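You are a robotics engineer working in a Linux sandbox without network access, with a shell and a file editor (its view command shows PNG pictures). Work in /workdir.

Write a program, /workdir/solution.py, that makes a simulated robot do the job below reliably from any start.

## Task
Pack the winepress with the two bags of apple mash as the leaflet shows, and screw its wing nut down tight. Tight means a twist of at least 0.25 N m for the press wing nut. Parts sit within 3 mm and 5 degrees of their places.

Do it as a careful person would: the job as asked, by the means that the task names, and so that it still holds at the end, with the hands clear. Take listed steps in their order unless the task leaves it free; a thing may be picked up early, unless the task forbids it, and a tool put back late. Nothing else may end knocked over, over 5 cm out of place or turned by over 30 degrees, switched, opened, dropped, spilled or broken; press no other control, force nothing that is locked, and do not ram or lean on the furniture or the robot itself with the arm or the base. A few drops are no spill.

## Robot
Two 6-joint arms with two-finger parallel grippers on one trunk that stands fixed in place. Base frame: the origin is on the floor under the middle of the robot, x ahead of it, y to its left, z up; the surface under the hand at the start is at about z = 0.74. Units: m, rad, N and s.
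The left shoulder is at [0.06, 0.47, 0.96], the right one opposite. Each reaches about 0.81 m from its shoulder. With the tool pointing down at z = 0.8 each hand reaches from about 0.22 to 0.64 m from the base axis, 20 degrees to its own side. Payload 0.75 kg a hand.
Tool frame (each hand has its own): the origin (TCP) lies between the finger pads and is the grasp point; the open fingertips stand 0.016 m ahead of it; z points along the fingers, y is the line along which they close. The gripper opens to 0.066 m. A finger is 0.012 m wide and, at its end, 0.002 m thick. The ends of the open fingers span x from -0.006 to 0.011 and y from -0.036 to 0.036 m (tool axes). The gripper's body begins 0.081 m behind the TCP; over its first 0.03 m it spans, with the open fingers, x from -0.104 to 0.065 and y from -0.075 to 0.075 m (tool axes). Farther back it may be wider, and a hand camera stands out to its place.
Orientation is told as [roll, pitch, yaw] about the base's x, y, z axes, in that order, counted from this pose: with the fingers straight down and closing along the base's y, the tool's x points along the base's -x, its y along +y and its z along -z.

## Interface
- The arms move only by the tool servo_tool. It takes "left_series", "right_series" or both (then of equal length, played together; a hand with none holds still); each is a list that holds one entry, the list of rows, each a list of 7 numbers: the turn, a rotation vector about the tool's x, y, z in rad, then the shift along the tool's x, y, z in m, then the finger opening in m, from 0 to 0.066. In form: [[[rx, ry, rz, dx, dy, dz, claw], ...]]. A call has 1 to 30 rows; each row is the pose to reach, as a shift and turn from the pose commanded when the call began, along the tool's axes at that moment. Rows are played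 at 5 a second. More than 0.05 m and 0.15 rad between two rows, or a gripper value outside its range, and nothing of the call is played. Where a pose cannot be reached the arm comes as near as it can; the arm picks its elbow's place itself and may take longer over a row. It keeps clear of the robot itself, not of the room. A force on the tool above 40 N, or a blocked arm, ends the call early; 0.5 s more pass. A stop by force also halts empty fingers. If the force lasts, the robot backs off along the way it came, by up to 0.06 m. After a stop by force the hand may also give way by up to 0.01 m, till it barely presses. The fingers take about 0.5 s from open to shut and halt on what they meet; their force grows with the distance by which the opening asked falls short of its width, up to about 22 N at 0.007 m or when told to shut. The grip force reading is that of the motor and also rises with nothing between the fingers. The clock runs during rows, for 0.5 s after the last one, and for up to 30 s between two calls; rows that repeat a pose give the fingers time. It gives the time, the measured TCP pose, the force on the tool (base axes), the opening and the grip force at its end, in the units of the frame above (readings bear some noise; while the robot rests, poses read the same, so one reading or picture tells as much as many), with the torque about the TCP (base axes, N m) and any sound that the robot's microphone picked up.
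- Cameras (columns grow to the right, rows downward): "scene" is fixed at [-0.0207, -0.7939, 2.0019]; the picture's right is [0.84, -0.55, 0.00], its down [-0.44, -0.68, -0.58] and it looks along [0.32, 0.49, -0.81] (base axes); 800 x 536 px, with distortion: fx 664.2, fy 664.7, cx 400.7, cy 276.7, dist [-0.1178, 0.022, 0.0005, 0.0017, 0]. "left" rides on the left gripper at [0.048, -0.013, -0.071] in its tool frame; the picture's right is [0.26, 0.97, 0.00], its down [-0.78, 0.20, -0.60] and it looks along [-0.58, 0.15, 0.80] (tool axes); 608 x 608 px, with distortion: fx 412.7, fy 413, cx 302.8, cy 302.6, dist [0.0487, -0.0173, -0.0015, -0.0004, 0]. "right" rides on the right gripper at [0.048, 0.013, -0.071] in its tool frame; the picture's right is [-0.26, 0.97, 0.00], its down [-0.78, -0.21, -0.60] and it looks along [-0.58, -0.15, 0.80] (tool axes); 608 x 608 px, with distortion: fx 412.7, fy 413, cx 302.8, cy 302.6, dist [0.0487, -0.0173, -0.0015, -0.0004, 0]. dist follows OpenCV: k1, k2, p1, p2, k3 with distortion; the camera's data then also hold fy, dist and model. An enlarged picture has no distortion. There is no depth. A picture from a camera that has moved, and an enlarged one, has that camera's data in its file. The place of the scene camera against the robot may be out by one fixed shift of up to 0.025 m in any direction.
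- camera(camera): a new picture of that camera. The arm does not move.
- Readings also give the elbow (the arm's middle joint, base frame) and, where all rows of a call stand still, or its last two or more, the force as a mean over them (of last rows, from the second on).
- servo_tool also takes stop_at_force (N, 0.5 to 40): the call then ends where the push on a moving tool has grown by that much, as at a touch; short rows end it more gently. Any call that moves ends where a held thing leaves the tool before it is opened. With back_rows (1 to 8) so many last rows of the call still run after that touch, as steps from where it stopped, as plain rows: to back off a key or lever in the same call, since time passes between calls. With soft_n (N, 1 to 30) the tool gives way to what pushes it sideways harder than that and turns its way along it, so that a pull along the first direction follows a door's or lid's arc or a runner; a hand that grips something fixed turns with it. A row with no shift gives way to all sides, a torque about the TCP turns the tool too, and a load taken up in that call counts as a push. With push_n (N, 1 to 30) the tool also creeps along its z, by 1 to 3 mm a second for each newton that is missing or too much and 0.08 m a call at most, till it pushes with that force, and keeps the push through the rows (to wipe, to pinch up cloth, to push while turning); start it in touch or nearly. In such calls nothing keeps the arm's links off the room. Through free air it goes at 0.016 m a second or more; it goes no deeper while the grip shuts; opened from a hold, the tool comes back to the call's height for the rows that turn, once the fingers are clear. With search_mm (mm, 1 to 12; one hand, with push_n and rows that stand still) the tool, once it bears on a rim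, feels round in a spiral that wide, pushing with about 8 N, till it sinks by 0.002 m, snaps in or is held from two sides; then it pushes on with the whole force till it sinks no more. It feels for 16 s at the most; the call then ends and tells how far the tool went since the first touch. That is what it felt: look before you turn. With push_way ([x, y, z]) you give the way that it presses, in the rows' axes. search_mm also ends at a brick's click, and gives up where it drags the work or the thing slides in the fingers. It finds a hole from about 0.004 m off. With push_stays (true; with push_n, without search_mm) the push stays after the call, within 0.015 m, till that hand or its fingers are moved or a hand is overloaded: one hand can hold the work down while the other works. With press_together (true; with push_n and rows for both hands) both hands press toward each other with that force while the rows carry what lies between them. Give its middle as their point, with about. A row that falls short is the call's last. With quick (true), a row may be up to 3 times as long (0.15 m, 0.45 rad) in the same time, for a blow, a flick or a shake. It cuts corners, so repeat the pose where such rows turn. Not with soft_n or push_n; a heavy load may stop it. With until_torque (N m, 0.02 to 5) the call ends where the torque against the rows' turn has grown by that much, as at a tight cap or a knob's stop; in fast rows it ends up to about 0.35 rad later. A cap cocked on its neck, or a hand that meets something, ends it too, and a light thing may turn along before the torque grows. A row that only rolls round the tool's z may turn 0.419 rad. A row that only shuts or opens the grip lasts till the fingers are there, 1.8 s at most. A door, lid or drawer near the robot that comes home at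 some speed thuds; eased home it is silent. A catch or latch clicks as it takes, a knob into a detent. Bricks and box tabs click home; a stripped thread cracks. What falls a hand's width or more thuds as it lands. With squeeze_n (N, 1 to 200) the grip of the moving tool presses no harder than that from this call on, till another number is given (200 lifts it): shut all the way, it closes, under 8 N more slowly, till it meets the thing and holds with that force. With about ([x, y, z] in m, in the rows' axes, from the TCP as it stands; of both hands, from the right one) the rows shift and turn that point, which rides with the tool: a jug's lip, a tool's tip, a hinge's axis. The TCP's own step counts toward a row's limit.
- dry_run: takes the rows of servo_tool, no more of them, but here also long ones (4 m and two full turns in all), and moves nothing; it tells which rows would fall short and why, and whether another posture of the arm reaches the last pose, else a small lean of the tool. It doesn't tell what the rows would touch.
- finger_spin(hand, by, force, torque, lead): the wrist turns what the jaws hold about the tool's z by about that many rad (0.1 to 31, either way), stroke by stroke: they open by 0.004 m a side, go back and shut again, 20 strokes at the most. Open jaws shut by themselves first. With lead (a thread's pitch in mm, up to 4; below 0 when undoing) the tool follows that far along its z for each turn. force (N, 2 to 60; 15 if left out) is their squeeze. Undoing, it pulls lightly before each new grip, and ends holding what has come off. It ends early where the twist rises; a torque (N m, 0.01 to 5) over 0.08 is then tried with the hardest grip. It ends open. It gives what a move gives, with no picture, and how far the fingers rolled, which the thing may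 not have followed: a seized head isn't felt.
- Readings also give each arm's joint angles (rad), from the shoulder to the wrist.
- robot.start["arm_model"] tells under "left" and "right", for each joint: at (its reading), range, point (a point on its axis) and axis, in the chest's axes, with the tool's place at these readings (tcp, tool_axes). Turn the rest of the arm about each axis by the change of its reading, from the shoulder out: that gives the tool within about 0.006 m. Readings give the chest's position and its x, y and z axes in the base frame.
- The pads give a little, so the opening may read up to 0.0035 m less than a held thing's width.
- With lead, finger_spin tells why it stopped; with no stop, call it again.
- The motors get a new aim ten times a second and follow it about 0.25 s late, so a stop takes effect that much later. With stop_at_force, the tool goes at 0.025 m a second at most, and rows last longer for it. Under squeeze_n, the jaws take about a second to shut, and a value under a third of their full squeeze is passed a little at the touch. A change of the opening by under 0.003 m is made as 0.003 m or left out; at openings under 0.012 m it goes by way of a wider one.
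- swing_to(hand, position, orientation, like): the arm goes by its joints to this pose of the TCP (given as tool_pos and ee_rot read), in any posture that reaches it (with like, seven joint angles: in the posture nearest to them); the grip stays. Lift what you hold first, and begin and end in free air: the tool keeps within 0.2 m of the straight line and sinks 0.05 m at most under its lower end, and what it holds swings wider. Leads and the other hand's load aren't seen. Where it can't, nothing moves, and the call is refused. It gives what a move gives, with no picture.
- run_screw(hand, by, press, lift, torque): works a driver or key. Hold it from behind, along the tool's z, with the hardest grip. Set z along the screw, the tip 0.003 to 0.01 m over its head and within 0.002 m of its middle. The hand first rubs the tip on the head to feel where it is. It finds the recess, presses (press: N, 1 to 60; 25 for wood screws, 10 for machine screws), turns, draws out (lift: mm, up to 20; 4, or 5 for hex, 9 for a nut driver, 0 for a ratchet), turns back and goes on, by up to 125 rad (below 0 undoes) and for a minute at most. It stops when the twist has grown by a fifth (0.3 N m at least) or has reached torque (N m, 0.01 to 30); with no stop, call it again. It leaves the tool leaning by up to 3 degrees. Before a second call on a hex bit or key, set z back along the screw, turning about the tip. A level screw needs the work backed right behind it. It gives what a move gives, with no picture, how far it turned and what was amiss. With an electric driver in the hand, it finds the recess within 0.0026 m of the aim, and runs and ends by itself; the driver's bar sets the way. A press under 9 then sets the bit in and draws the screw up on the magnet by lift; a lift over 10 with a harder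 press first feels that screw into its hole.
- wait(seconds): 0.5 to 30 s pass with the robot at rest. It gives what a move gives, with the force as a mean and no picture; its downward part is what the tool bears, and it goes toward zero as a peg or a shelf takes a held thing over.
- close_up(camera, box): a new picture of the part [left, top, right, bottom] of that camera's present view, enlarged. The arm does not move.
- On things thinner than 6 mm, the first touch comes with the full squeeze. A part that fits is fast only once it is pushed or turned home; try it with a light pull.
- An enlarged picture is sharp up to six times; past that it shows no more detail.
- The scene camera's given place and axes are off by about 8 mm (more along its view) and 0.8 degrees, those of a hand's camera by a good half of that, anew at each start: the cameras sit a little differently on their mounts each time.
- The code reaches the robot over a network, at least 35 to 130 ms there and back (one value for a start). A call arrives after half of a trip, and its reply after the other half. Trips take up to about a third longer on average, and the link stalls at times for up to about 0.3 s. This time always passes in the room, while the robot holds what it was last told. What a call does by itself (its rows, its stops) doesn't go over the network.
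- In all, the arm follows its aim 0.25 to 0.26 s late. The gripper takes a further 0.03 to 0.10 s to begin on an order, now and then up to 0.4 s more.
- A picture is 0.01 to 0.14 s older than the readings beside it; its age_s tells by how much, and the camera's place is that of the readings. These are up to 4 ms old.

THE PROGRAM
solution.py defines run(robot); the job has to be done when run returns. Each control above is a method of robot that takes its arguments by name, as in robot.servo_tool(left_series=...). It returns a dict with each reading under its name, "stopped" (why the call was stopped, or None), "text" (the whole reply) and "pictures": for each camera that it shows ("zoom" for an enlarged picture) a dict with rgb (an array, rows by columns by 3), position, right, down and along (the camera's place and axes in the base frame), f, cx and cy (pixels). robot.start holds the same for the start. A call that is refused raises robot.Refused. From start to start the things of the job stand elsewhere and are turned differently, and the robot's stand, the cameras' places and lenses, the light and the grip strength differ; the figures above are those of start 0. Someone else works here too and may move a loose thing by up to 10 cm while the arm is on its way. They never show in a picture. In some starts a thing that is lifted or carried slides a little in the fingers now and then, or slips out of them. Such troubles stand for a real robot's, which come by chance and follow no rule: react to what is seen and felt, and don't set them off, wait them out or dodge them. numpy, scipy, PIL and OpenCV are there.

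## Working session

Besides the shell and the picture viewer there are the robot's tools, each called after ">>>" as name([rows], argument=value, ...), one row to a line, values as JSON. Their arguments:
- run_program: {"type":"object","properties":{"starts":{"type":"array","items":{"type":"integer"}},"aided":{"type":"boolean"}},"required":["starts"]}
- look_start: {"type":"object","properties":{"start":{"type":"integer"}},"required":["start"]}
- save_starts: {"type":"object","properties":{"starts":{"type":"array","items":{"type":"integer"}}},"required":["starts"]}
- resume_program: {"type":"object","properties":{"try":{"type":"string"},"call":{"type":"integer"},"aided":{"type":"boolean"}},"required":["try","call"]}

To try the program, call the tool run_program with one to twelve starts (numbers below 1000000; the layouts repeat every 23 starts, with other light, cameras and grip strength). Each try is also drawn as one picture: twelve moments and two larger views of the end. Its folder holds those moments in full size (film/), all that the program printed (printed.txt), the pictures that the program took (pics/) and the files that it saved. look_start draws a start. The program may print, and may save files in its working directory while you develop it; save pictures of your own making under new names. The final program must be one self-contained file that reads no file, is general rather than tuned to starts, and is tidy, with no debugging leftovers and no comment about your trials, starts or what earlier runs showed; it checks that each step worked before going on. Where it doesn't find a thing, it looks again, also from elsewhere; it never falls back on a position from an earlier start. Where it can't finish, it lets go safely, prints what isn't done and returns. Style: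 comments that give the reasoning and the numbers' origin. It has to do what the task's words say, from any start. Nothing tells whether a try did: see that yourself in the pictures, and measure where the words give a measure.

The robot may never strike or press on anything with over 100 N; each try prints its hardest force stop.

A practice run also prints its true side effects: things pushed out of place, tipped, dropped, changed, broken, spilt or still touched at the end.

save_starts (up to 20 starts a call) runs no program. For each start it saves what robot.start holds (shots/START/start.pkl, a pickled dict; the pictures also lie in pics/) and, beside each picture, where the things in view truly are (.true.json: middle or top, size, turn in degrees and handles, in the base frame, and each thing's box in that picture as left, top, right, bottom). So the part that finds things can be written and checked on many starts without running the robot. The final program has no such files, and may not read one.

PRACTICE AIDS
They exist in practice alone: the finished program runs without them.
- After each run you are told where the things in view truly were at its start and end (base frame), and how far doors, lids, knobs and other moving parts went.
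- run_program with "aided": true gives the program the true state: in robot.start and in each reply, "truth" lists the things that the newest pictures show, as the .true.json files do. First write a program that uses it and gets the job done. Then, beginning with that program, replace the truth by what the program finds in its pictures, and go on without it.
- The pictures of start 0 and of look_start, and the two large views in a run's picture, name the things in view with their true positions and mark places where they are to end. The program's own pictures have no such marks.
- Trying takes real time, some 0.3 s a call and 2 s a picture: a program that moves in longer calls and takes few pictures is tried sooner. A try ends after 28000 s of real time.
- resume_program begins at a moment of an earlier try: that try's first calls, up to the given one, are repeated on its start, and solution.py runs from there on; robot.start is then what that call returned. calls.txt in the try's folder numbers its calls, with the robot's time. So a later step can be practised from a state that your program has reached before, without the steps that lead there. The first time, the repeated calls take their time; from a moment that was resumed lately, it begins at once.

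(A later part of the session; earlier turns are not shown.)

```bash
cd /workdir && cat src/50_arm.py src/55_kinds.py
```

```text
# ---------------------------------------------------------------- the arms

# Link lengths, the upper arm's kink and the joints' ranges (less a margin), from robot.start["arm_model"].
# The wrist's pitch is kept from straight, where its two rolls could not be told apart.
UPPER, FORE, HAND, KINK = 0.30594, 0.3, 0.2, 0.1974
LOWEST = np.array([-2.9, -1.7, 0.62, -2.6, 0.22, -2.98])
HIGHEST = np.array([2.9, 1.17, 2.95, 2.6, 2.12, 2.98])
RESERVE = np.array([[0.15, 0.1, 0.2, 0.3, 0.15, 0.05], [0.15, 0.04, 0.04, 0.3, 0.04, 0.05]])
WIDE_OPEN = 0.066
EMPTY = 3 * MM                      # shut fingers that read less hold nothing
BEARING = 11                        # N: friction alone reads less
COUNT = 0.00153                     # one step of a joint's encoder, rad
STIFFNESS = np.array([100, 300, 220, 30, 60, 30])       # N m / rad, roughly, from leaning on a stop


class Trouble(Exception):
    """A step did not work out; the caller may try it again."""


def forward(q):
    """Elbow, wrist and tool pose, counted from the shoulder, for joint angles [..., 6]."""
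    waist = about(2, q[..., 0])
    elbow = UPPER * (waist @ about(1, q[..., 1] + KINK))[..., 2]
    fore = waist @ about(1, q[..., 1] + q[..., 2])
    wrist = elbow + FORE * fore[..., 2]
    rot = fore @ about(2, q[..., 3]) @ about(1, q[..., 4]) @ about(2, q[..., 5])
    return elbow, wrist, pose(wrist + HAND * rot[..., 2], rot)


def inverse(tool):
    """The joint angles for tool poses; a pose out of reach gives a straight elbow."""
    x, y, z = np.moveaxis(tool[..., :3, 3] - HAND * tool[..., :3, 2], -1, 0)
    bend = np.arccos(np.clip((x * x + y * y + z * z - UPPER ** 2 - FORE ** 2) / (2 * UPPER * FORE), -1, 1))
    waist = np.arctan2(y, x)
    lean = np.arctan2(np.hypot(x, y), z) - np.arctan2(FORE * np.sin(bend), UPPER + FORE * np.cos(bend))
    m = about(1, -lean - bend) @ about(2, -waist) @ tool[..., :3, :3]
    return np.stack([waist, lean - KINK, bend + KINK, np.arctan2(m[..., 1, 2], m[..., 0, 2]),
                     np.arccos(np.clip(m[..., 2, 2], -1, 1)), np.arctan2(m[..., 2, 1], -m[..., 2, 0])], -1)


def jacobian(q):
    """How the TCP shifts with each joint."""
    tools = forward(q + np.vstack([np.zeros(6), 1e-5 * np.eye(6)]))[2]
    return (tools[1:, :3, 3] - tools[0, :3, 3]).T / 1e-5


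def reachable(q, reserve=0.0):
    """`reserve` is the share of RESERVE that may be drawn on."""
    return ((q > LOWEST - reserve * RESERVE[0]) & (q < HIGHEST + reserve * RESERVE[1])).all(-1)


def strides(q):
    """The steps between postures, each as a share of what one row may move."""
    tool = forward(q)[2]
    cosine = ((tool[1:, :3, :3] * tool[:-1, :3, :3]).sum((1, 2)) - 1) / 2
    return np.maximum(norm(np.diff(tool[:, :3, 3], axis=0)) / 0.05, np.arccos(np.clip(cosine, -1, 1)) / 0.15)


def between(path, spacing):
    """The path through joint space, filled in so that no joint steps farther than `spacing`."""
    legs = [np.linspace(a, b, int(abs(b - a).max() / spacing) + 2)[1:] for a, b in zip(path, path[1:])]
    return np.vstack([path[:1], *legs])


class Arm:
    """One arm: where its tool truly is for a reading, and how to get it to a pose despite friction.
    Joint angles are kept as read, mirrored for the left arm so that one model serves both."""

    def __init__(self, robot, name):
        self.robot, self.name, self.side = robot, name, 1 if name == "left" else -1
        self.mirror = np.array([-self.side, 1, 1, -self.side, 1, -self.side])
        self.shoulder = pose((0.06, 0.47 * self.side, 0.96))
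        self.parked = np.array([-1.7 * self.side, -0.4, 1.97, 0, 1.57, 0])     # over the plinth, out of all pictures' way
        self.read(robot.start)
        stated = Rotation.from_euler("xyz", robot.start[name + "_ee_rot"]).as_matrix() @ np.diag([-1, 1, -1])
        self.given_mount = inv(pose(robot.start[name + "_tool_pos"], stated)) @ stated_pose(robot.start["pictures"][name])
        # What the readings get wrong: six joint offsets, the pose of the base, that of the camera.
        self.errors, self.sightings = np.zeros(18), []
        self.fix = np.eye(4)                # what the latest picture adds to that, good only nearby
        self.opening, self.load, self.grip = WIDE_OPEN, None, np.eye(4)
        self.goal, self.way, self.learnt = self.q.copy(), np.zeros(6), np.zeros((2, 6))
        self.palm, self.sent, self.twin = palm_shape(self.side), None, None
        self.anchored = self.watching = False

    def read(self, reply):
        self.q = np.array(reply[self.name + "_joint angles"])[[0, 1, 3, 4, 5, 6]] * self.mirror
        self.width, self.force = reply[self.name + "_width"], np.array(reply[self.name + "_wrist_force"])

    # -- the calibrated model

    @property
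    def base(self):
        return self.fix @ self.shoulder @ step(self.errors[6:12])

    @property
    def mount(self):
        return self.given_mount @ step(self.errors[12:])

    def tool(self, q=None):
        return self.base @ forward((self.q if q is None else q) + self.errors[:6])[2]

    def joints(self, tool):
        return inverse(inv(self.base) @ tool) - self.errors[:6]

    def calibrate(self):
        """Fit the errors to the sightings: (reading, camera pose, information), where a sighting
        without a reading is that of the camera against its own fingers."""
        spread = np.r_[[0.05] * 6, 0.03, 0.03, 0.004, 0.006, 0.006, 0.03, [0.007] * 3, [0.012] * 3]
        floor = np.diag(np.r_[[0.5 * MM] * 3, [0.1 * DEG] * 3] ** 2)
        roots = [np.linalg.inv(np.linalg.cholesky(np.linalg.inv(information + np.eye(6)) + floor))
                 for _, _, information in self.sightings]

        def misses(e):
            base, mount = self.shoulder @ step(e[6:12]), self.given_mount @ step(e[12:])
            rows = [root @ step_of(inv(seen) @ (mount if q is None else base @ forward(q + e[:6])[2] @ mount))
                    for (q, seen, _), root in zip(self.sightings, roots)]
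            return np.concatenate(rows + [e / spread])

        self.errors = least_squares(misses, self.errors, x_scale=spread, loss="soft_l1", f_scale=2.0).x
        self.fix = np.eye(4)
        return norm(misses(self.errors)[:-18].reshape(-1, 6))

    def fingers(self, frame, shapes=FAT_FINGERS, rough=None, width=None):
        return [Body(shapes[side], frame @ flat(y=side * (width or self.width) / 2), rough=rough) for side in (1, -1)]

    def bodies(self, q=None, width=None):
        """The arm as the other one has to reckon with it, and as it may stand in a camera's way."""
        q = self.q if q is None else q
        tool, (elbow, wrist, _) = self.tool(q), forward(q + self.errors[:6])
        chain = [*apply(self.base, [(0, 0, -0.2), (0, 0, 0), elbow, wrist]), apply(tool, (0, 0, -0.15))]
        parts = self.fingers(tool, width=width) + [Body(self.palm, tool)]
        for a, b in zip(chain, chain[1:]):
            axis = unit(b - a)
            across = unit(np.cross(axis, (0.6, 0.8, 0.01)))
            parts.append(Body(limb_shape(round(norm(b - a), 2)), pose(a, np.c_[across, np.cross(axis, across), axis])))
        return parts

    # -- moving

    def lead(self, q, way):
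        """How far the command has to run ahead of joints that move the given way (-1 or 1 each).
        Sag and friction were measured by stepping the joints to and fro; at the shoulder both
        grow with the weight's moment. What a move shows beyond that is kept in `learnt`."""
        elbow, wrist, _ = forward(q)
        moment = 6.7 * UPPER * np.sin(q[1] + KINK) + 10.9 * np.hypot(*wrist[:2])
        sag = np.array([0, 0.002 + 0.0032 * moment, 0.0055, 0, 0, 0])
        friction = np.array([0.003, 0.005 + 0.0011 * moment, 0.008, 0.003, 0.004, 0.003])
        return way * friction - sag + self.learnt[(way > 0).astype(int), np.arange(6)]

    def anchor(self):
        """Rows count from the commanded pose, which is not told at the start or after a stop.
        A swing to where the arm already is makes it known."""
        self.goal, self.way = self.q.copy(), np.zeros(6)
        self.learnt[:] = 0
        aim = self.q + self.lead(self.q, self.way)
        self.sent = self.shoulder @ forward(aim)[2]
        angles = Rotation.from_matrix(self.sent[:3, :3] @ np.diag([-1, 1, -1])).as_euler("xyz")
        try:
            self.read(self.robot.swing_to(hand=self.name, position=self.sent[:3, 3].tolist(), orientation=angles.tolist(),
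                                          like=np.insert(aim * self.mirror, 2, 0).tolist()))
            self.anchored = True
        except self.robot.Refused:
            self.anchored = False

    def play(self, tools, **options):
        """Send commanded poses as rows. Returns why the robot stopped, if it did."""
        for first in range(0, len(tools), 30):
            rows = [np.r_[np.roll(step_of(inv(self.sent) @ t), 3), self.opening].tolist() for t in tools[first:first + 30]]
            try:
                reply = self.robot.servo_tool(**{self.name + "_series": [rows]}, **options)
            except self.robot.Refused as refusal:
                return str(refusal)
            self.read(reply)
            self.twin.read(reply)           # an arm that holds still creeps by millimetres
            self.sent = tools[first:first + 30][-1]
            if reply["stopped"] or "out of reach" in reply["text"]:
                self.goal, self.way, self.anchored = self.q.copy(), np.zeros(6), False
                self.sent = self.shoulder @ forward(self.q)[2]
                return reply["stopped"]
        return None

    def follow(self, path, pace=0.8, free=True, **options):
        """Run through joint waypoints, easing in and out. `pace` is a share of the top speed; a
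        move that is not `free` may end in touch, so its end says nothing about friction."""
        fine = between(np.vstack([self.goal, path]), 0.02)
        run = np.r_[0, np.cumsum(strides(fine) + 1e-9)]
        count = int(run[-1] / pace + 2 * min(run[-1] / pace, 1)) + 1
        speeds = np.minimum(np.minimum(np.arange(count) + 1, count - np.arange(count)), 3)
        stations = np.stack([np.interp(np.cumsum(speeds) / speeds.sum() * run[-1], run, joint) for joint in fine.T], 1)
        aims, turned_at, before = [inverse(inv(self.shoulder) @ self.sent)], self.q.copy(), self.q
        self.learnt *= np.exp(-run[-1] / 20)
        for q in stations:
            going = abs(q - turned_at) > 0.6 * COUNT
            self.way, turned_at = np.where(going, np.sign(q - turned_at), self.way), np.where(going, q, turned_at)
            aim = q + self.lead(q, self.way)
            aims += list(np.linspace(aims[-1], aim, int(strides(np.array([aims[-1], aim]))[0] / 0.92) + 2)[1:])
        stopped = self.play(self.shoulder @ forward(np.array(aims[1:] + aims[-1:]))[2], **options)
        if stopped:
            raise Trouble(f"the {self.name} arm was stopped: {stopped}")
        self.goal, short = stations[-1], stations[-1] - self.q
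        if not self.anchored or free and abs(short).max() > 0.045:      # more than friction: the command was cut short
            self.anchor()
            if abs(short).max() > 0.08:
                raise Trouble(f"the {self.name} arm fell short of its goal")
        elif free:
            moved, row = abs(self.q - before) > 1.5 * COUNT, (self.way > 0).astype(int)
            self.learnt[row, np.arange(6)] += np.clip(short, -0.01, 0.01)
            self.learnt[1 - row, np.arange(6)] += 0.5 * moved * np.clip(short, -0.01, 0.01)
            self.learnt = np.clip(self.learnt, -0.025, 0.025)

    def line(self, end, start=None):
        """Joint waypoints for a straight move of the tool, or None if it can't be made."""
        start = self.tool(self.goal) if start is None else start
        shift, swing = end[:3, 3] - start[:3, 3], turn_of(end[:3, :3] @ start[:3, :3].T)
        shares = np.linspace(0, 1, int(max(norm(shift) / 0.01, norm(swing) / 0.05)) + 2)[:, None]
        path = self.joints(pose(start[:3, 3] + shares * shift, Rotation.from_rotvec(shares * swing).as_matrix() @ start[:3, :3]))
        return path if reachable(path, 1).all() and abs(np.diff(path, axis=0)).max() < 0.5 else None

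    def slide_to(self, end, pace=0.3, within=None, free=True):
        """Move the tool straight to a pose and, if asked, creep on till it reads `within` of it
        or bears on something."""
        path = self.line(end)
        if path is None:
            raise Trouble(f"the {self.name} arm can't reach there")
        self.follow(path[1:], pace, free)
        for _ in range(4 if within else 0):
            miss = step_of(inv(end) @ self.tool())
            if norm(miss[:3]) + 0.04 * norm(miss[3:]) < within or norm(self.force) > BEARING:
                break
            self.follow(path[-1:], pace)

    def set_fingers(self, opening, **options):
        self.opening = float(np.clip(opening, 0, WIDE_OPEN))
        self.play(np.array([self.sent] * 3), **options)


# ---------------------------------------------------------------- how each part is held and where it goes

PAD = np.array([3.7, 0, 8]) * MM    # middle of the fingertips' gripping faces, in the tool's axes
DOWN = np.diag([-1.0, 1.0, -1.0])   # the tool's axes when it points down and closes along y


LEANS = np.r_[0, 10, -10, np.arange(20, 181, 8), -np.arange(20, 180, 8)]
ALONG_X, ALONG_Y, ALONG_Z = about(2, np.pi / 2), np.eye(3), about(0, np.pi / 2)     # ways for the fingers to close


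class Kind:
    """A sort of part. `sites` are the places to pinch it: point and width in mm, way of closing
    and a cost; `spare` ones serve only when it has fallen over. At each site the hand may lean
    about the closing line, which clears the spindle and lengthens the reach, and face either way.
    `way` leads into the part's place: (outwards, upwards) in mm. `period` is the turn after which
    it looks alike; one that is `two_faced` also does so upside down. `rests` are the ways to set it
    down on the table: its attitude as it is let go, and how it moves on from there, in its own axes."""

    def __init__(self, name, shape, count, period, sites=(), spare=(), way=(), rough=0.3 * MM, two_faced=False,
                 rests=((np.eye(3), np.eye(4)),)):
        self.name, self.shape, self.count, self.period, self.rough = name, shape, count, period, rough
        self.two_faced, self.rests = two_faced, rests
        self.way, rows = np.array(way) * MM, []
        for index, (point, width, axes, cost) in enumerate([*sites, *spare]):
            # Tipping the closing line as well makes the part turn as it is gripped: a last resort.
            for roll in (0,) if cost else (0, 14, -14, 25, -25, 34, -34):
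                for lean in LEANS[abs(LEANS) <= 60] if roll else LEANS:
                    for flip in (0, np.pi):
                        rot = axes @ about(0, roll * DEG) @ about(1, lean * DEG) @ DOWN @ about(2, flip)
                        rows.append((pose((point + abs(roll) / 8 * UP) * MM, rot) @ pose(-PAD), axes[:, 1] * np.cos(flip),
                                     (width + abs(roll) / 4) * MM, cost + (4 + abs(roll) / 5 if roll else 0),
                                     index < len(sites) and abs(lean) <= 60, roll == 0))
        if rows:
            self.grasps, self.normals, self.widths, self.costs, self.usual, self.true = map(np.array, zip(*rows))


def bag_site(along, height):
    back = np.sqrt(53 ** 2 - max(abs(along) - 5, 0) ** 2)
    return ((9 + back) / 2, along, height), back - 9, ALONG_X, abs(along) / 20 + abs(height - 50) / 20


def toppling(tilt):
    """A pin can't stand on the table. Let go at a tilt, it falls flat about the tips of its prongs."""
    tips, rise = np.array([0, 0, -24 * MM]), np.sign(tilt) * (3.7 - 2.2 * abs(np.sin(tilt * DEG))) * (abs(tilt) < 90) * MM
    return about(0, tilt * DEG), pose(tips, about(0, (90 * np.sign(tilt) - tilt) * DEG)) @ pose((0, rise, 0) - tips)


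def stave_site(angle, height, cost, thickness=9.9):
    return about(2, angle) @ (57.3 + thickness / 2, 0, height), thickness, about(2, angle) @ ALONG_X, cost


BAGS = Kind("bag", BAG, 2, 2 * np.pi, [bag_site(y, z) for y in (0, 16, -16, 21, -21) for z in (50, 56)],
            [bag_site(y, z) for y in (0, 21, -21) for z in (14, 34)], [(14, 40), (7, 6), (0, 4)], rough=0.9 * MM, two_faced=True)
# The fingers take a stave's top, where they stay above the bag and the outer one bears on the hoop.
BASKETS = Kind("basket half", BASKET, 2, 2 * np.pi, [stave_site(a, 86, round(abs(a) - 0.19, 1) * 1.5) for a in STAVES[1:-1]],
               [stave_site(a, 8, 1 + abs(a), 7.7) for a in STAVES] + [stave_site(a, z, 2, 7.7) for a in STAVES[::7] for z in (42, 52)],
               [(9, 95), (9, 20), (0, 4)])
PINS = Kind("pin", PIN, 2, np.pi, [((0, 0, 13), 8, ALONG_Y, 0), ((0, 0, 12), 32, ALONG_X, 0.3)],
            [((0, y, z), width, axes, 1) for y in (5, -5) for z, width, axes in ((10, 32, ALONG_X), (10, 20, ALONG_Z))],
            [(0, 42), (0, 27)], rests=[toppling(side * tilt) for tilt in (90, 60, 25) for side in (1, -1)])
BOARDS = Kind("board", BOARD, 2, 2 * np.pi, [((28.3, y, 24.5), 17.7, ALONG_X, abs(y) / 25) for y in (0, 12, -12, 22, -22)],
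              [((32, 0, 6), 46, ALONG_X, 1)] + [((x, y, 7), 14, ALONG_Z, 1) for x, y in ((48, 0), (10, 26), (10, -26))],
              [(14, 30), (-1.1, 18), (-0.6, 4)])
BLOCKS = Kind("block", BLOCK, 4, np.pi, [((x, 0, 14), 24, ALONG_Y, (x / 22) ** 2) for x in (0, 14, -14, 22, -22, 31, -31)],
              [((x, y, 11), 22, ALONG_Z, 0.5) for x in (22, -22, 32, -32) for y in (2, -2)], [(8, 25), (0, 4)], two_faced=True)
NUTS = Kind("wing nut", NUT, 1, np.pi, [((0, 0, 22), 31.2, about(2, a * DEG), abs(a) / 30) for a in (0, 15, -15, 30, -30)],
            [((x, 0, 22), 10.8, ALONG_Y, 3) for x in (42, -42)], [(0, 28), (0, 11)])
HOLDERS = Kind("pin holder", HOLDER, 1, np.pi)
KINDS = (BASKETS, BAGS, HOLDERS, BOARDS, NUTS, BLOCKS, PINS)      # the bulkiest first


class Thing(Body):
    """A loose part. `place` is the place in the press that it has been put to, if any, and `inspected`
    its pose there as last measured with care."""

    def __init__(self, kind, at):
        super().__init__(kind.shape, at, rough=kind.rough)
        self.kind, self.place, self.inspected, self.times_put = kind, None, at, 0
        self.resting = self.checked = False

    @property
    def middle(self):
        return apply(self.pose, self.shape.middle)

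    @property
    def slides_home(self):
        return self.place is not None and self.resting and self.place.miss(self.pose) < 2

    @property
    def upright(self):
        return self.pose[2, 2] > np.cos(12 * DEG)


class Place:
    """Where a part belongs: a frame whose x points away from the spindle, and the turns about its z at
    which the part is right. It may be aimed a little off that, by `lead`: mm along x and y, and degrees."""

    def __init__(self, kind, frame, turns=(0,), lead=(0, 0, 0)):
        self.kind, self.frame, self.turns, self.lead = kind, frame, np.array(turns, float), np.multiply(lead, (MM, MM, DEG))

    def target(self, turned_by, out=0.0, up=0.0, aimed=True):
        x, y, yaw = aimed * self.lead
        return self.frame @ flat(out + x, y, up, turned_by + yaw)

    def nearest_turn(self, at):
        return self.turns[abs(wrap(self.turns - yaw_of(inv(self.frame) @ at))).argmin()]

    def miss(self, at, fresh=False):
        """How far a part at this pose is from the place, as a share of the 3 mm and 5 degrees allowed. A `fresh`
        one is judged by where it was aimed, and a fresh basket half by 2.5 degrees, lest the pins miss its
        sockets. The nut needs no such check: the spindle centres it."""
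        target, middle = self.target(self.nearest_turn(at), aimed=fresh), self.kind.shape.middle
        shift = apply(at, middle) - apply(target, middle)
        turned_by = norm(turn_of((inv(target) @ at)[:3, :3])) * (2 if fresh and self.kind is BASKETS else 1)
        return (self.kind is not NUTS) * max(norm(shift) / (3 * MM), turned_by / (5 * DEG))


def leaflet_steps(press):
    """The places, step by step as the leaflet has them. The heights are those of the parts piled
    up: platform 64, bags 68, boards 30, blocks 22; the baskets stand on the tray's floor. A board is aimed
    outwards, lest the next one land on its edge. As the nut comes tight, its flange drags the upper blocks
    clockwise, by up to 4 mm and 4 degrees, so they are aimed the other way."""
    def pair(kind, out, height, angle=0.0, **more):
        return [Place(kind, press @ flat(yaw=angle + half) @ flat(out * MM, 0, height * MM), **more) for half in (0, np.pi)]

    across = (np.pi / 2, -np.pi / 2)
    return [pair(BAGS, 0, 64), pair(BASKETS, 0, 56), pair(PINS, SOCKET[1], 146, np.pi / 2, turns=across),
            pair(BOARDS, 0, 132, lead=(0.6, 0, 0)), pair(BLOCKS, 28, 162, np.pi / 2, turns=across),
            pair(BLOCKS, 28, 184, turns=across, lead=(0, 1.5, 1.5)),
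            [Place(NUTS, press @ flat(z=217 * MM), np.arange(24) * 15 * DEG)]]
```

```bash
cd /workdir && cat src/60_room.py src/65_plan.py
```

```text
# ---------------------------------------------------------------- keeping clear

WIDE = 16 * MM                      # berth on the way from one spot to another
SNUG = 1.2 * MM                     # least gap beside a finger that pictures guide
LEVERS = np.array([0.5, 0.5, 0.35, 0.15, 0.2, 0.08])    # roughly how far the hand goes for each joint's radian


def to_segment(points, a, b):
    along = b - a
    share = ((points - a) * along).sum(-1, keepdims=True) / ((along * along).sum(-1, keepdims=True) + 1e-12)
    return norm(points - a - np.clip(share, 0, 1) * along)


def carry(tools, points):
    return (points @ np.swapaxes(tools[:, :3, :3], 1, 2) + tools[:, None, :3, 3]).astype(np.float32)


def gaps_to(points, bodies, far):
    """For points [pose, point, xyz]: each pose's least distance from the bodies, up to `far`."""
    gap, centres = np.full(points.shape[:2], far), points.mean(1)
    spans = norm(points - centres[:, None]).max(1)
    for body in bodies:
        shape = body.shape
        close = np.flatnonzero(norm(centres - apply(body.pose, shape.middle)) < spans + shape.radius + far)
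        local = (points[close] - body.pose[:3, 3].astype(np.float32)) @ body.pose[:3, :3].astype(np.float32)
        rows, columns = np.nonzero((abs(local - shape.middle) < shape.half + far).all(2))
        for part in (slice(k, k + 8000) for k in range(0, len(rows), 8000)):
            cells = close[rows[part]], columns[part]
            gap[cells] = np.minimum(gap[cells], shape.distance(local[rows[part], columns[part]]))
    return gap.min(1)


class Room:
    """Everything that one arm must not touch: bodies, the table, the walls and the robot itself."""

    def __init__(self, arm, bodies, area):
        self.arm, self.bodies, self.area = arm, bodies, area

    def gaps(self, points, bodies, far):
        x, y, z = np.moveaxis(points, -1, 0)
        # Walls stand behind and to the left of the table; the robot's plinth is 0.09 higher than it.
        room = np.minimum.reduce([z - TABLE, self.area[1] - x, np.maximum(self.area[3] + 0.02 - y, 0.2 - x),
                                  np.maximum(z - TABLE - 0.09, x - 0.2)])
        return np.minimum(room.min(1), gaps_to(points, bodies, far))

    def clearance(self, q, opening, grip=None, shape=None, between_fingers=(), fine=True, far=WIDE + 2 * MM):
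        """The least gap for each posture. The hand's body and the arm, which pictures don't guide,
        count as fatter than they are. `shape` rides in the hand at the pose `grip`."""
        arm, spacing = self.arm, (4 if fine else 9) * MM
        elbow, wrist, tools = forward(q + arm.errors[:6])
        elbow, wrist, tools = apply(arm.base, elbow), apply(arm.base, wrist), arm.base @ tools
        points = [part[side].cloud(step_size) + (0, side * opening / 2, 0) for side in (1, -1)
                  for part, step_size in ((FINGER_TIPS, spacing), (FINGERS, 2 * spacing))]
        if shape is not None:
            points.append(apply(grip, shape.cloud(9 * MM)))
        limbs = np.stack([*np.linspace(elbow, wrist, 9), wrist + 0.04 * tools[:, :3, 2]], 1)
        everything = self.bodies + list(between_fingers)
        fingers = carry(tools, np.vstack(points))
        gap = [self.gaps(fingers, self.bodies, far), np.where(gaps_to(fingers, between_fingers, MM) > 0, far, -far),
               self.gaps(carry(tools, arm.palm.cloud(14 * MM)), everything, far + 6 * MM) - 6 * MM,
               self.gaps(limbs.astype(np.float32), everything, far + 0.042) - 0.042]
        hand = carry(tools, np.vstack([arm.palm.cloud(30 * MM), *(p[::6] for p in points)]))
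        shoulder = arm.base[:3, 3]
        for a, b, radius in ((shoulder - 0.2 * UP, shoulder, 0.09), (shoulder, elbow[:, None], 0.05)):
            gap.append(to_segment(hand, a, b).min(1) - radius)
        # The housing behind the hand swings close to the forearm; that gap is known well.
        housing = carry(tools, arm.palm.pieces[2])
        gap.append(np.where(to_segment(housing, elbow[:, None], wrist[:, None]).min(1) > 0.036, far, -far))
        return np.min(gap, 0)

    def waypoints(self, ends, count, chance):
        """Postures near either end or on the way between: the hand raised, drawn aside and turned.
        Most of them keep upright what is upright at the ends."""
        share = np.clip(chance.uniform(-0.8, 1.8, (count, 1)), 0, 1)
        q, ups = ends[0] + share * (ends[1] - ends[0]), self.arm.tool(ends)[:, 2, :3]
        tools = self.arm.tool(q)
        up = np.einsum("nij,nj->ni", tools[:, :3, :3], unit(ups[0] + share * (ups[1] - ups[0])))
        shifts = chance.normal(0, 0.4, (count, 3)) + 0.7 * UP - 0.3 * tools[:, :3, 2]
        shifts[::4, 2] = 0                      # for a way out from under something
        shifts *= 0.02 + 0.26 * chance.random((count, 1)) ** 2
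        swings = chance.normal(0, 1.5, (count, 3)) * norm(shifts)[:, None] * (chance.random((count, 3)) ** 3 + UP)
        rots = (Rotation.from_rotvec(swings) * Rotation.from_rotvec(np.cross(up, UP))).as_matrix() @ tools[:, :3, :3]
        others = self.arm.joints(pose(tools[:, :3, 3] + shifts, rots))
        return others[reachable(others) & (abs(others - q).max(1) < 1.3)]

    def nearby(self, path, count, size, chance):
        """Postures scattered about a path, most of them lower than it."""
        fine = between(path, 0.02)
        tools = self.arm.tool(fine[chance.integers(len(fine), size=count)])
        swings = Rotation.from_rotvec(chance.normal(0, size, (count, 3)) * (1, 1, 4)).as_matrix()
        others = self.arm.joints(pose(tools[:, :3, 3] + size * (chance.normal(0, 0.7, (count, 3)) - 0.6 * UP), swings @ tools[:, :3, :3]))
        return others[reachable(others)]

    def leg_costs(self, nodes):
        """For each two nodes, of which the first two are the ends: the length of the leg between them.
        With a load it counts the more, the more that tips and the farther it would fall."""
        arm, lengths = self.arm, norm((nodes[:, None] - nodes) * LEVERS)
        if not arm.load:
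            return lengths + 0.03
        risk, ups = 1, arm.tool(nodes[:2])[:, 2, :3]
        for share in (0.12, 0.37):
            tools = arm.tool(nodes[:, None] + share * (nodes - nodes[:, None]))
            x, _, z = np.moveaxis((tools @ np.r_[apply(arm.grip, arm.load.shape.middle), 1])[..., :3], -1, 0)
            part = (norm(tools[..., 2, :3] - ups.mean(0)) / (12 * DEG)) ** 2
            part += (z - TABLE) / 0.04 * (1 + 4 * np.exp(np.minimum(self.area[0] - x, 0.03) / 0.04))
            risk = risk + (part + part.T) / 4
        return lengths * risk / 4 + 0.04

    def route(self, goal, berth=WIDE):
        """Straight legs in joint space from the arm's present goal to another."""
        arm, ends, chance = self.arm, np.array([self.arm.goal, goal]), np.random.default_rng(0)
        load = (arm.grip, arm.load.shape) if arm.load else (None, None)
        opening, end_tools = arm.width if arm.load else arm.opening, arm.tool(ends)
        end_gaps = self.clearance(ends, opening, *load, fine=False, far=berth)
        end_gaps = np.minimum(end_gaps - MM, 0.6 * end_gaps)

        def clear(q):
            # Near either end the gap need only grow from what it is there. Elsewhere empty
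            # fingers stay above the tallest loose part, wherever that may have been put.
            tools = arm.tool(q)
            away = norm(tools[:, None, :3, 3] - end_tools[:, :3, 3]) + 0.06 * norm(norm(tools[:, None, :3, :3] - end_tools[:, :3, :3]))
            floor = np.minimum((end_tools[:, 2, 3] - 0.004 + 0.3 * away).min(1), TABLE + 0.12)
            good = tools[:, 2, 3] > (TABLE if arm.load else floor)
            need = np.minimum((end_gaps + 0.12 * away).min(1), berth)
            for part in np.array_split(np.flatnonzero(good), good.sum() // 64 + 1) if good.any() else ():
                good[part] = self.clearance(q[part], opening, *load, fine=False, far=berth + 2 * MM) >= need[part]
            return good

        def cheapest_way(nodes, tries):
            """(cost, path) through the nodes. A leg is checked only once the best way uses it,
            and a snag on it also counts against the legs near it."""
            @lru_cache(None)
            def snag(a, b):
                for spacing in (0.15, 0.025):
                    leg = between(nodes[[a, b]], spacing)
                    hits = leg[~clear(leg)]
                    if len(hits):
                        return hits[len(hits) // 2]

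            nodes = np.vstack([ends, nodes[clear(nodes)]])
            plain = self.leg_costs(nodes)
            cost = plain.copy()
            for _ in range(tries):
                before, stops = dijkstra(cost, indices=0, return_predecessors=True)[1], [1]
                while stops[0] > 0:
                    stops.insert(0, before[stops[0]])
                if stops[0] < 0:
                    break
                leg = next((leg for leg in zip(stops, stops[1:]) if snag(*leg) is not None), None)
                if leg is None:
                    return plain[stops[:-1], stops[1:]].sum(), nodes[stops]
                miss = to_segment(snag(*leg) * LEVERS, nodes[:, None] * LEVERS, nodes * LEVERS)
                cost += 0.3 * np.exp(-(miss / 0.03) ** 2)
                cost[leg] = np.inf
            return np.inf, None

        for count in (100, 250, 400, 400):
            best = cheapest_way(self.waypoints(ends, count, chance), count // 2)
            if best[0] < np.inf:
                for size in (0.06, 0.04, 0.025) if arm.load else ():
                    other = cheapest_way(np.vstack([best[1][1:-1], self.nearby(best[1], 150, size, chance)]), 30)
                    best = min(best, other, key=lambda way: way[0])
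                return best[1][1:]
            berth *= 1 if count < 400 else 0.6
        raise Trouble(f"no clear way for the {arm.name} arm")


# ---------------------------------------------------------------- choosing grasps

LOOK = 70 * MM                      # the hand looks at a part from this far back along its fingers
LIFT = 18 * MM
ROOMY, NARROW = 14 * MM, 5 * MM     # how much wider than a part the fingers open, with and without room


def backed(tools, by):
    return tools @ flat(z=-by)


def strain(arm, tools, reserve=0.0):
    """What it costs the arm to take up all of these poses [pose, grasp]: nothing well inside its
    range, more with a nearly straight elbow or wrist, where friction tells most, and inf beyond."""
    q = arm.joints(np.array(tools))
    cost = (np.maximum(1.1 - q[..., 2], 0) / 0.4) ** 2 + (np.maximum(0.6 - q[..., 4], 0) / 0.35) ** 2
    cost += (np.maximum(0.8 - q[..., 2], 0) / 0.12) ** 2
    cost += (np.maximum(abs(q[..., 5]) - 2.6, 0) / 0.3) ** 2 + (np.maximum(q[..., 4] - 1.8, 0) / 0.3) ** 2
    steady = abs(np.diff(q, axis=0)).max(-1).max(0) < 1.5
    return np.where(reachable(q, reserve).all(0) & steady, cost.max(0), np.inf)


def tightness(gap):
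    return np.inf if gap < 0 else 4 * max(1 - gap / (5 * MM), 0) ** 2 + 6 * (gap < SNUG)


def lift_of(kind):
    return LIFT + (24 * MM if kind is PINS else 0)      # a pin's prongs have to leave their holes


def leaning(tools, most):
    """What it costs that the hand leans: the part pivots sooner, and a camera that gets down to the
    level of the fingertips sees little. It stands 30 degrees off the fingers, towards the tool's x."""
    lean, sight = (np.arccos(np.clip(-tools[..., 2, :3] @ way, -1, 1)) for way in (UP, (-0.5, 0, 0.87)))
    return np.where(lean < most, 0.7 * (lean / (40 * DEG)) ** 2 + (np.maximum(sight - 55 * DEG, 0) / (18 * DEG)) ** 2, np.inf)


def pick_strain(arm, kind, tools):
    return strain(arm, [backed(tools, LOOK), tools, shifted(tools, lift_of(kind) * UP)]) + leaning(tools, 90 * DEG)


def rest_cost(arm, kind, attitude):
    """What it costs to set a part down so with each grasp; the hand's body has to stay clear of the table."""
    tools = pose(rot=attitude) @ kind.grasps
    clear = carry(tools, arm.palm.corners)[..., 2].min(1) > (kind.shape.corners @ attitude[2]).min() + 12 * MM
    return np.where(clear, leaning(tools, 70 * DEG), np.inf)


def place_strain(arm, place, turned_by, grasps, reserve=0.0):
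    tools = [place.target(turned_by, out, up) @ grasps for out, up in (*place.kind.way, (0, 0))]
    twists = (15 * DEG, 30 * DEG, 45 * DEG) if place.kind is NUTS else ()       # to start its thread
    tools += [place.target(turned_by - twist) @ grasps for twist in twists]
    return strain(arm, tools + [backed(tools[-1], LOOK)], reserve) + leaning(tools[0], (62 + 12 * reserve) * DEG)


def reach_gap(room, kind, at, grasp, opening):
    """The least gap as open fingers go to or come from a part at this pose."""
    q = room.arm.joints(np.array([backed(at @ grasp, by) for by in (0, 0.012, 0.03, 0.05, LOOK)]))
    return room.clearance(q, min(opening, WIDE_OPEN), between_fingers=[Body(kind.shape, at)], far=6 * MM).min()


def place_gap(room, place, turned_by, grasp, width):
    kind = place.kind
    tools = np.array([place.target(turned_by, out, up) @ grasp for out, up in (*kind.way, (0, 0))])
    gap = room.clearance(between(room.arm.joints(tools), 0.04), width, far=6 * MM).min()
    return gap if gap < -2 * MM else min(gap, reach_gap(room, kind, place.target(turned_by), grasp, width + NARROW))


def cheapest(offers, surcharge, tries=150):
    """The (cost, offer) with the least sum of its known cost and a surcharge that is slow to work out."""
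    best = np.inf, None
    for cost, *offer in sorted(offers, key=lambda o: o[0])[:tries]:
        if cost >= best[0]:
            break
        best = min(best, (cost + surcharge(*offer), offer), key=lambda b: b[0])
    return best


class Planner:
    """Weighs the ways of bringing one of some things to one of some places."""

    def __init__(self, bench, things, places, doubt=0):
        """`doubt` scatters the grasps' costs, so that one that has failed is not chosen again and again."""
        self.bench, self.things, self.places, self.kind = bench, things, places, places[0].kind
        self.costs = self.kind.costs + doubt * bench.chance.random(len(self.kind.costs))
        self.place_cost, self.pick_cost = lru_cache(None)(self.place_cost), lru_cache(None)(self.pick_cost)
        # For each arm and grasp that can serve a place: (cost, arm, grasp's number, place, turn).
        self.endings, self.meant = [], None
        for arm in bench.arms:
            for place in places:
                for turned_by in place.turns:
                    costs = self.costs + place_strain(arm, place, turned_by, self.kind.grasps)
                    self.endings += [(costs[k], arm, k, place, turned_by) for k in np.flatnonzero((costs < np.inf) & self.kind.true)]

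    def place_cost(self, arm, k, place, turned_by):
        room = self.bench.room(arm, [t for t in self.things if t.place is place or t is arm.load])
        return tightness(place_gap(room, place, turned_by, self.kind.grasps[k], self.kind.widths[k]))

    def pick_cost(self, arm, k, thing):
        room, kind = self.bench.room(arm, [thing]), self.kind
        return tightness(reach_gap(room, kind, thing.pose, kind.grasps[k], kind.widths[k] + NARROW + 2 * MM))

    def pick(self, limit):
        """(arm, grasp's number, thing): for one move if that costs less than the limit, else for the first of two,
        between which the part is set down nearer to the press or changes hands. The part and its
        place are chosen so that the next part can still reach the other place."""
        kind = self.kind
        strains = {(arm, thing): np.where(kind.usual | (not thing.upright), pick_strain(arm, kind, thing.pose @ kind.grasps), np.inf)
                   for arm in self.bench.arms for thing in self.things}

        def surcharge(arm, k, thing, place, turned_by):
            cost = self.place_cost(arm, k, place, turned_by)
            return cost if cost == np.inf else cost + self.pick_cost(arm, k, thing)

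        taken = {thing.place for thing in self.things}
        moves = {(thing, place): cheapest([(cost + 0.5 * strains[arm, thing][k], arm, k, thing, place, turned_by)
                                           for cost, arm, k, to, turned_by in self.endings if to is place], surcharge, tries=250)
                 for thing in self.things for place in self.places if thing.place is place or place not in taken and not thing.place}
        cheap = {pair: cost for pair, (cost, _) in moves.items() if cost < limit}
        if cheap:
            pair = min(cheap, key=lambda pair: 1.1 * cheap[pair] + min([20] + [cheap[p] for p in cheap if not {*p} & {*pair}]))
            self.meant = pair[1]
            return moves[pair][1][:3]
        resting = np.min([rest_cost(self.bench.arms[0], kind, attitude) + index // 2 * 2 for index, (attitude, _) in enumerate(kind.rests)], 0)
        offers = [(self.costs[k] + min(resting[k], 8) + 0.5 * costs[k], arm, k, thing)
                  for (arm, thing), costs in strains.items() for k in np.flatnonzero(costs < np.inf)]
        return cheapest(offers, self.pick_cost, tries=600)[1]

    def place(self, arm):
        """(place, turn) for the part as it now lies in the hand, or None."""
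        grasp, room = inv(arm.grip), self.bench.room(arm, [arm.load])
        taken = {thing.place for thing in self.things if thing is not arm.load}
        offers = [(place_strain(arm, place, turned_by, grasp[None], 0.6)[0] + 5 * (place is not self.meant), place, turned_by)
                  for place in self.places if place not in taken for turned_by in place.turns]
        return cheapest(offers, lambda place, turned_by: tightness(place_gap(room, place, turned_by, grasp, arm.width) + 2 * MM))[1]

    def free_spots(self, arm, attitude, fall):
        """Poses on the table, with their costs, at which this hand can set its load down in that way."""
        kind, area, berth = self.kind, self.bench.area, (25 if self.kind is PINS else 10) * MM
        x, y, yaw = (v.ravel() for v in np.meshgrid(np.arange(area[0] + 0.04, 0.66, 0.02), np.arange(-0.45, 0.45, 0.02),
                                                    np.arange(24) * 15 * DEG))
        # Where the fingertips reach lower than the part, it is let go that much above the table.
        tips = np.vstack([apply(tip.pose, tip.shape.corners) for tip in arm.fingers(inv(arm.grip), FINGER_TIPS, width=arm.width + ROOMY)])
        foot = np.r_[(attitude @ kind.shape.middle)[:2], min((kind.shape.corners @ attitude[2]).min(), (tips @ attitude[2]).min() - 3 * MM)]
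        poses = pose(np.c_[x, y, np.full(x.size, TABLE)], about(2, yaw)) @ pose(-foot, attitude)
        costs = pick_strain(arm, kind, poses @ inv(arm.grip))
        costs += 2 * norm(poses[:, :2, 3] - arm.load.pose[:2, 3]) + 3 * norm(poses[:, :2, 3] - self.bench.press.pose[:2, 3])
        poses, costs = poses[costs < np.inf], costs[costs < np.inf]
        for points in (kind.shape.cloud(30 * MM)[::4], kind.shape.cloud(14 * MM)):
            spread = carry(poses, np.vstack([points, apply(fall, points)]))
            free = (spread[..., 0].min(1) > area[0] + 0.02) & (gaps_to(spread, self.bench.bodies([arm.load]), berth + MM) > berth)
            poses, costs = poses[free], costs[free]
        # There has to be room above too: under the dish a part would fit, but not the hand.
        roomy = norm(carry(poses @ fall, kind.shape.middle[None])[:, 0, :2] - self.bench.press.pose[:2, 3]) > 0.12 + berth
        return poses[roomy], costs[roomy]

    def stopover(self, arm, attitude, fall):
        """A free spot where the held part can be set down and taken up again for its place. Failing
        that, the one most easily reached, from where it can be moved on once more; or None."""
        kind, room, (poses, down) = self.kind, self.bench.room(arm), self.free_spots(arm, attitude, fall)
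        landed = poses @ fall

        @lru_cache(None)
        def set_down(n):
            return tightness(reach_gap(room, kind, poses[n], inv(arm.grip), arm.width + ROOMY))

        def surcharge(n, taker, k):
            if set_down(n) == np.inf:
                return np.inf
            opening = kind.widths[k] + ROOMY
            return set_down(n) + tightness(reach_gap(self.bench.room(taker, [arm.load]), kind, landed[n], kind.grasps[k], opening))

        onward, served = [], 0
        for cost, taker, k, place, turned_by in sorted(self.endings, key=lambda ending: ending[0]):
            if served == 20 or not len(poses) or landed[0, 2, 2] > 0.9 and not kind.usual[k]:
                continue
            costs = cost + down + pick_strain(taker, kind, landed @ kind.grasps[k])
            if (costs < np.inf).any() and self.place_cost(taker, k, place, turned_by) < np.inf:
                costs += self.place_cost(taker, k, place, turned_by)
                onward += [(costs[n], n, taker, k) for n in np.argsort(costs)[:120:4] if costs[n] < np.inf]
                served += 1
        nearer = [(down[n], n) for n in np.argsort(down)[::7]]
        offer = cheapest(onward, surcharge, tries=400)[1] or cheapest(nearer, set_down, tries=400)[1]
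        return offer and poses[offer[0]]

    def meeting(self, giver):
        """(pose in mid-air, grasp's number) for the other hand to take the part over, or None.
        Best is a grasp with which it can go on to a place; else one with which it can stand it up."""
        kind, taker, chance = self.kind, giver.twin, np.random.default_rng(0)
        spots = chance.uniform((0.24, -0.12, TABLE + 0.16), (0.5, 0.12, TABLE + 0.5), (12000, 3))
        given = pose(spots, Rotation.from_quat(chance.normal(size=(len(spots), 4))).as_matrix())
        giving = strain(giver, [given, backed(given, LOOK)]) + 5 * (spots[:, 2] - TABLE)
        given, giving = given[giving < np.inf], giving[giving < np.inf]
        poses, onward = given @ giver.grip, np.where(kind.usual & kind.true, kind.costs + 12, np.inf)
        for cost, arm, k, place, turned_by in sorted(self.endings, key=lambda ending: ending[0])[:300]:
            if arm is taker and kind.usual[k]:
                onward[k] = min(onward[k], cost + self.place_cost(arm, k, place, turned_by))
        onward += leaning(kind.grasps, 90 * DEG)

        def surcharge(n, k):
            cost = 0
            for arm, grasp, width, other, tool in ((taker, kind.grasps[k], kind.widths[k], giver, given[n]),
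                                                   (giver, inv(giver.grip), giver.width, taker, poses[n] @ kind.grasps[k])):
                hand = other.bodies(other.joints(tool), kind.widths[k] if other is taker else None)
                room = Room(arm, self.bench.bodies([giver.load]) + hand, self.bench.area)
                cost += 2 * tightness(reach_gap(room, kind, poses[n], grasp, width + NARROW + 2 * MM) - MM)
            return cost

        offers = []
        for k in np.flatnonzero(onward < np.inf):
            taken = poses @ kind.grasps[k]
            costs = onward[k] + giving + strain(taker, [backed(taken, LOOK), taken])
            offers += [(costs[n], n, k) for n in np.argsort(costs)[:9:4] if costs[n] < np.inf]
        offer = cheapest(offers, surcharge, tries=600)[1]
        return offer and (poses[offer[0]], offer[1])
```

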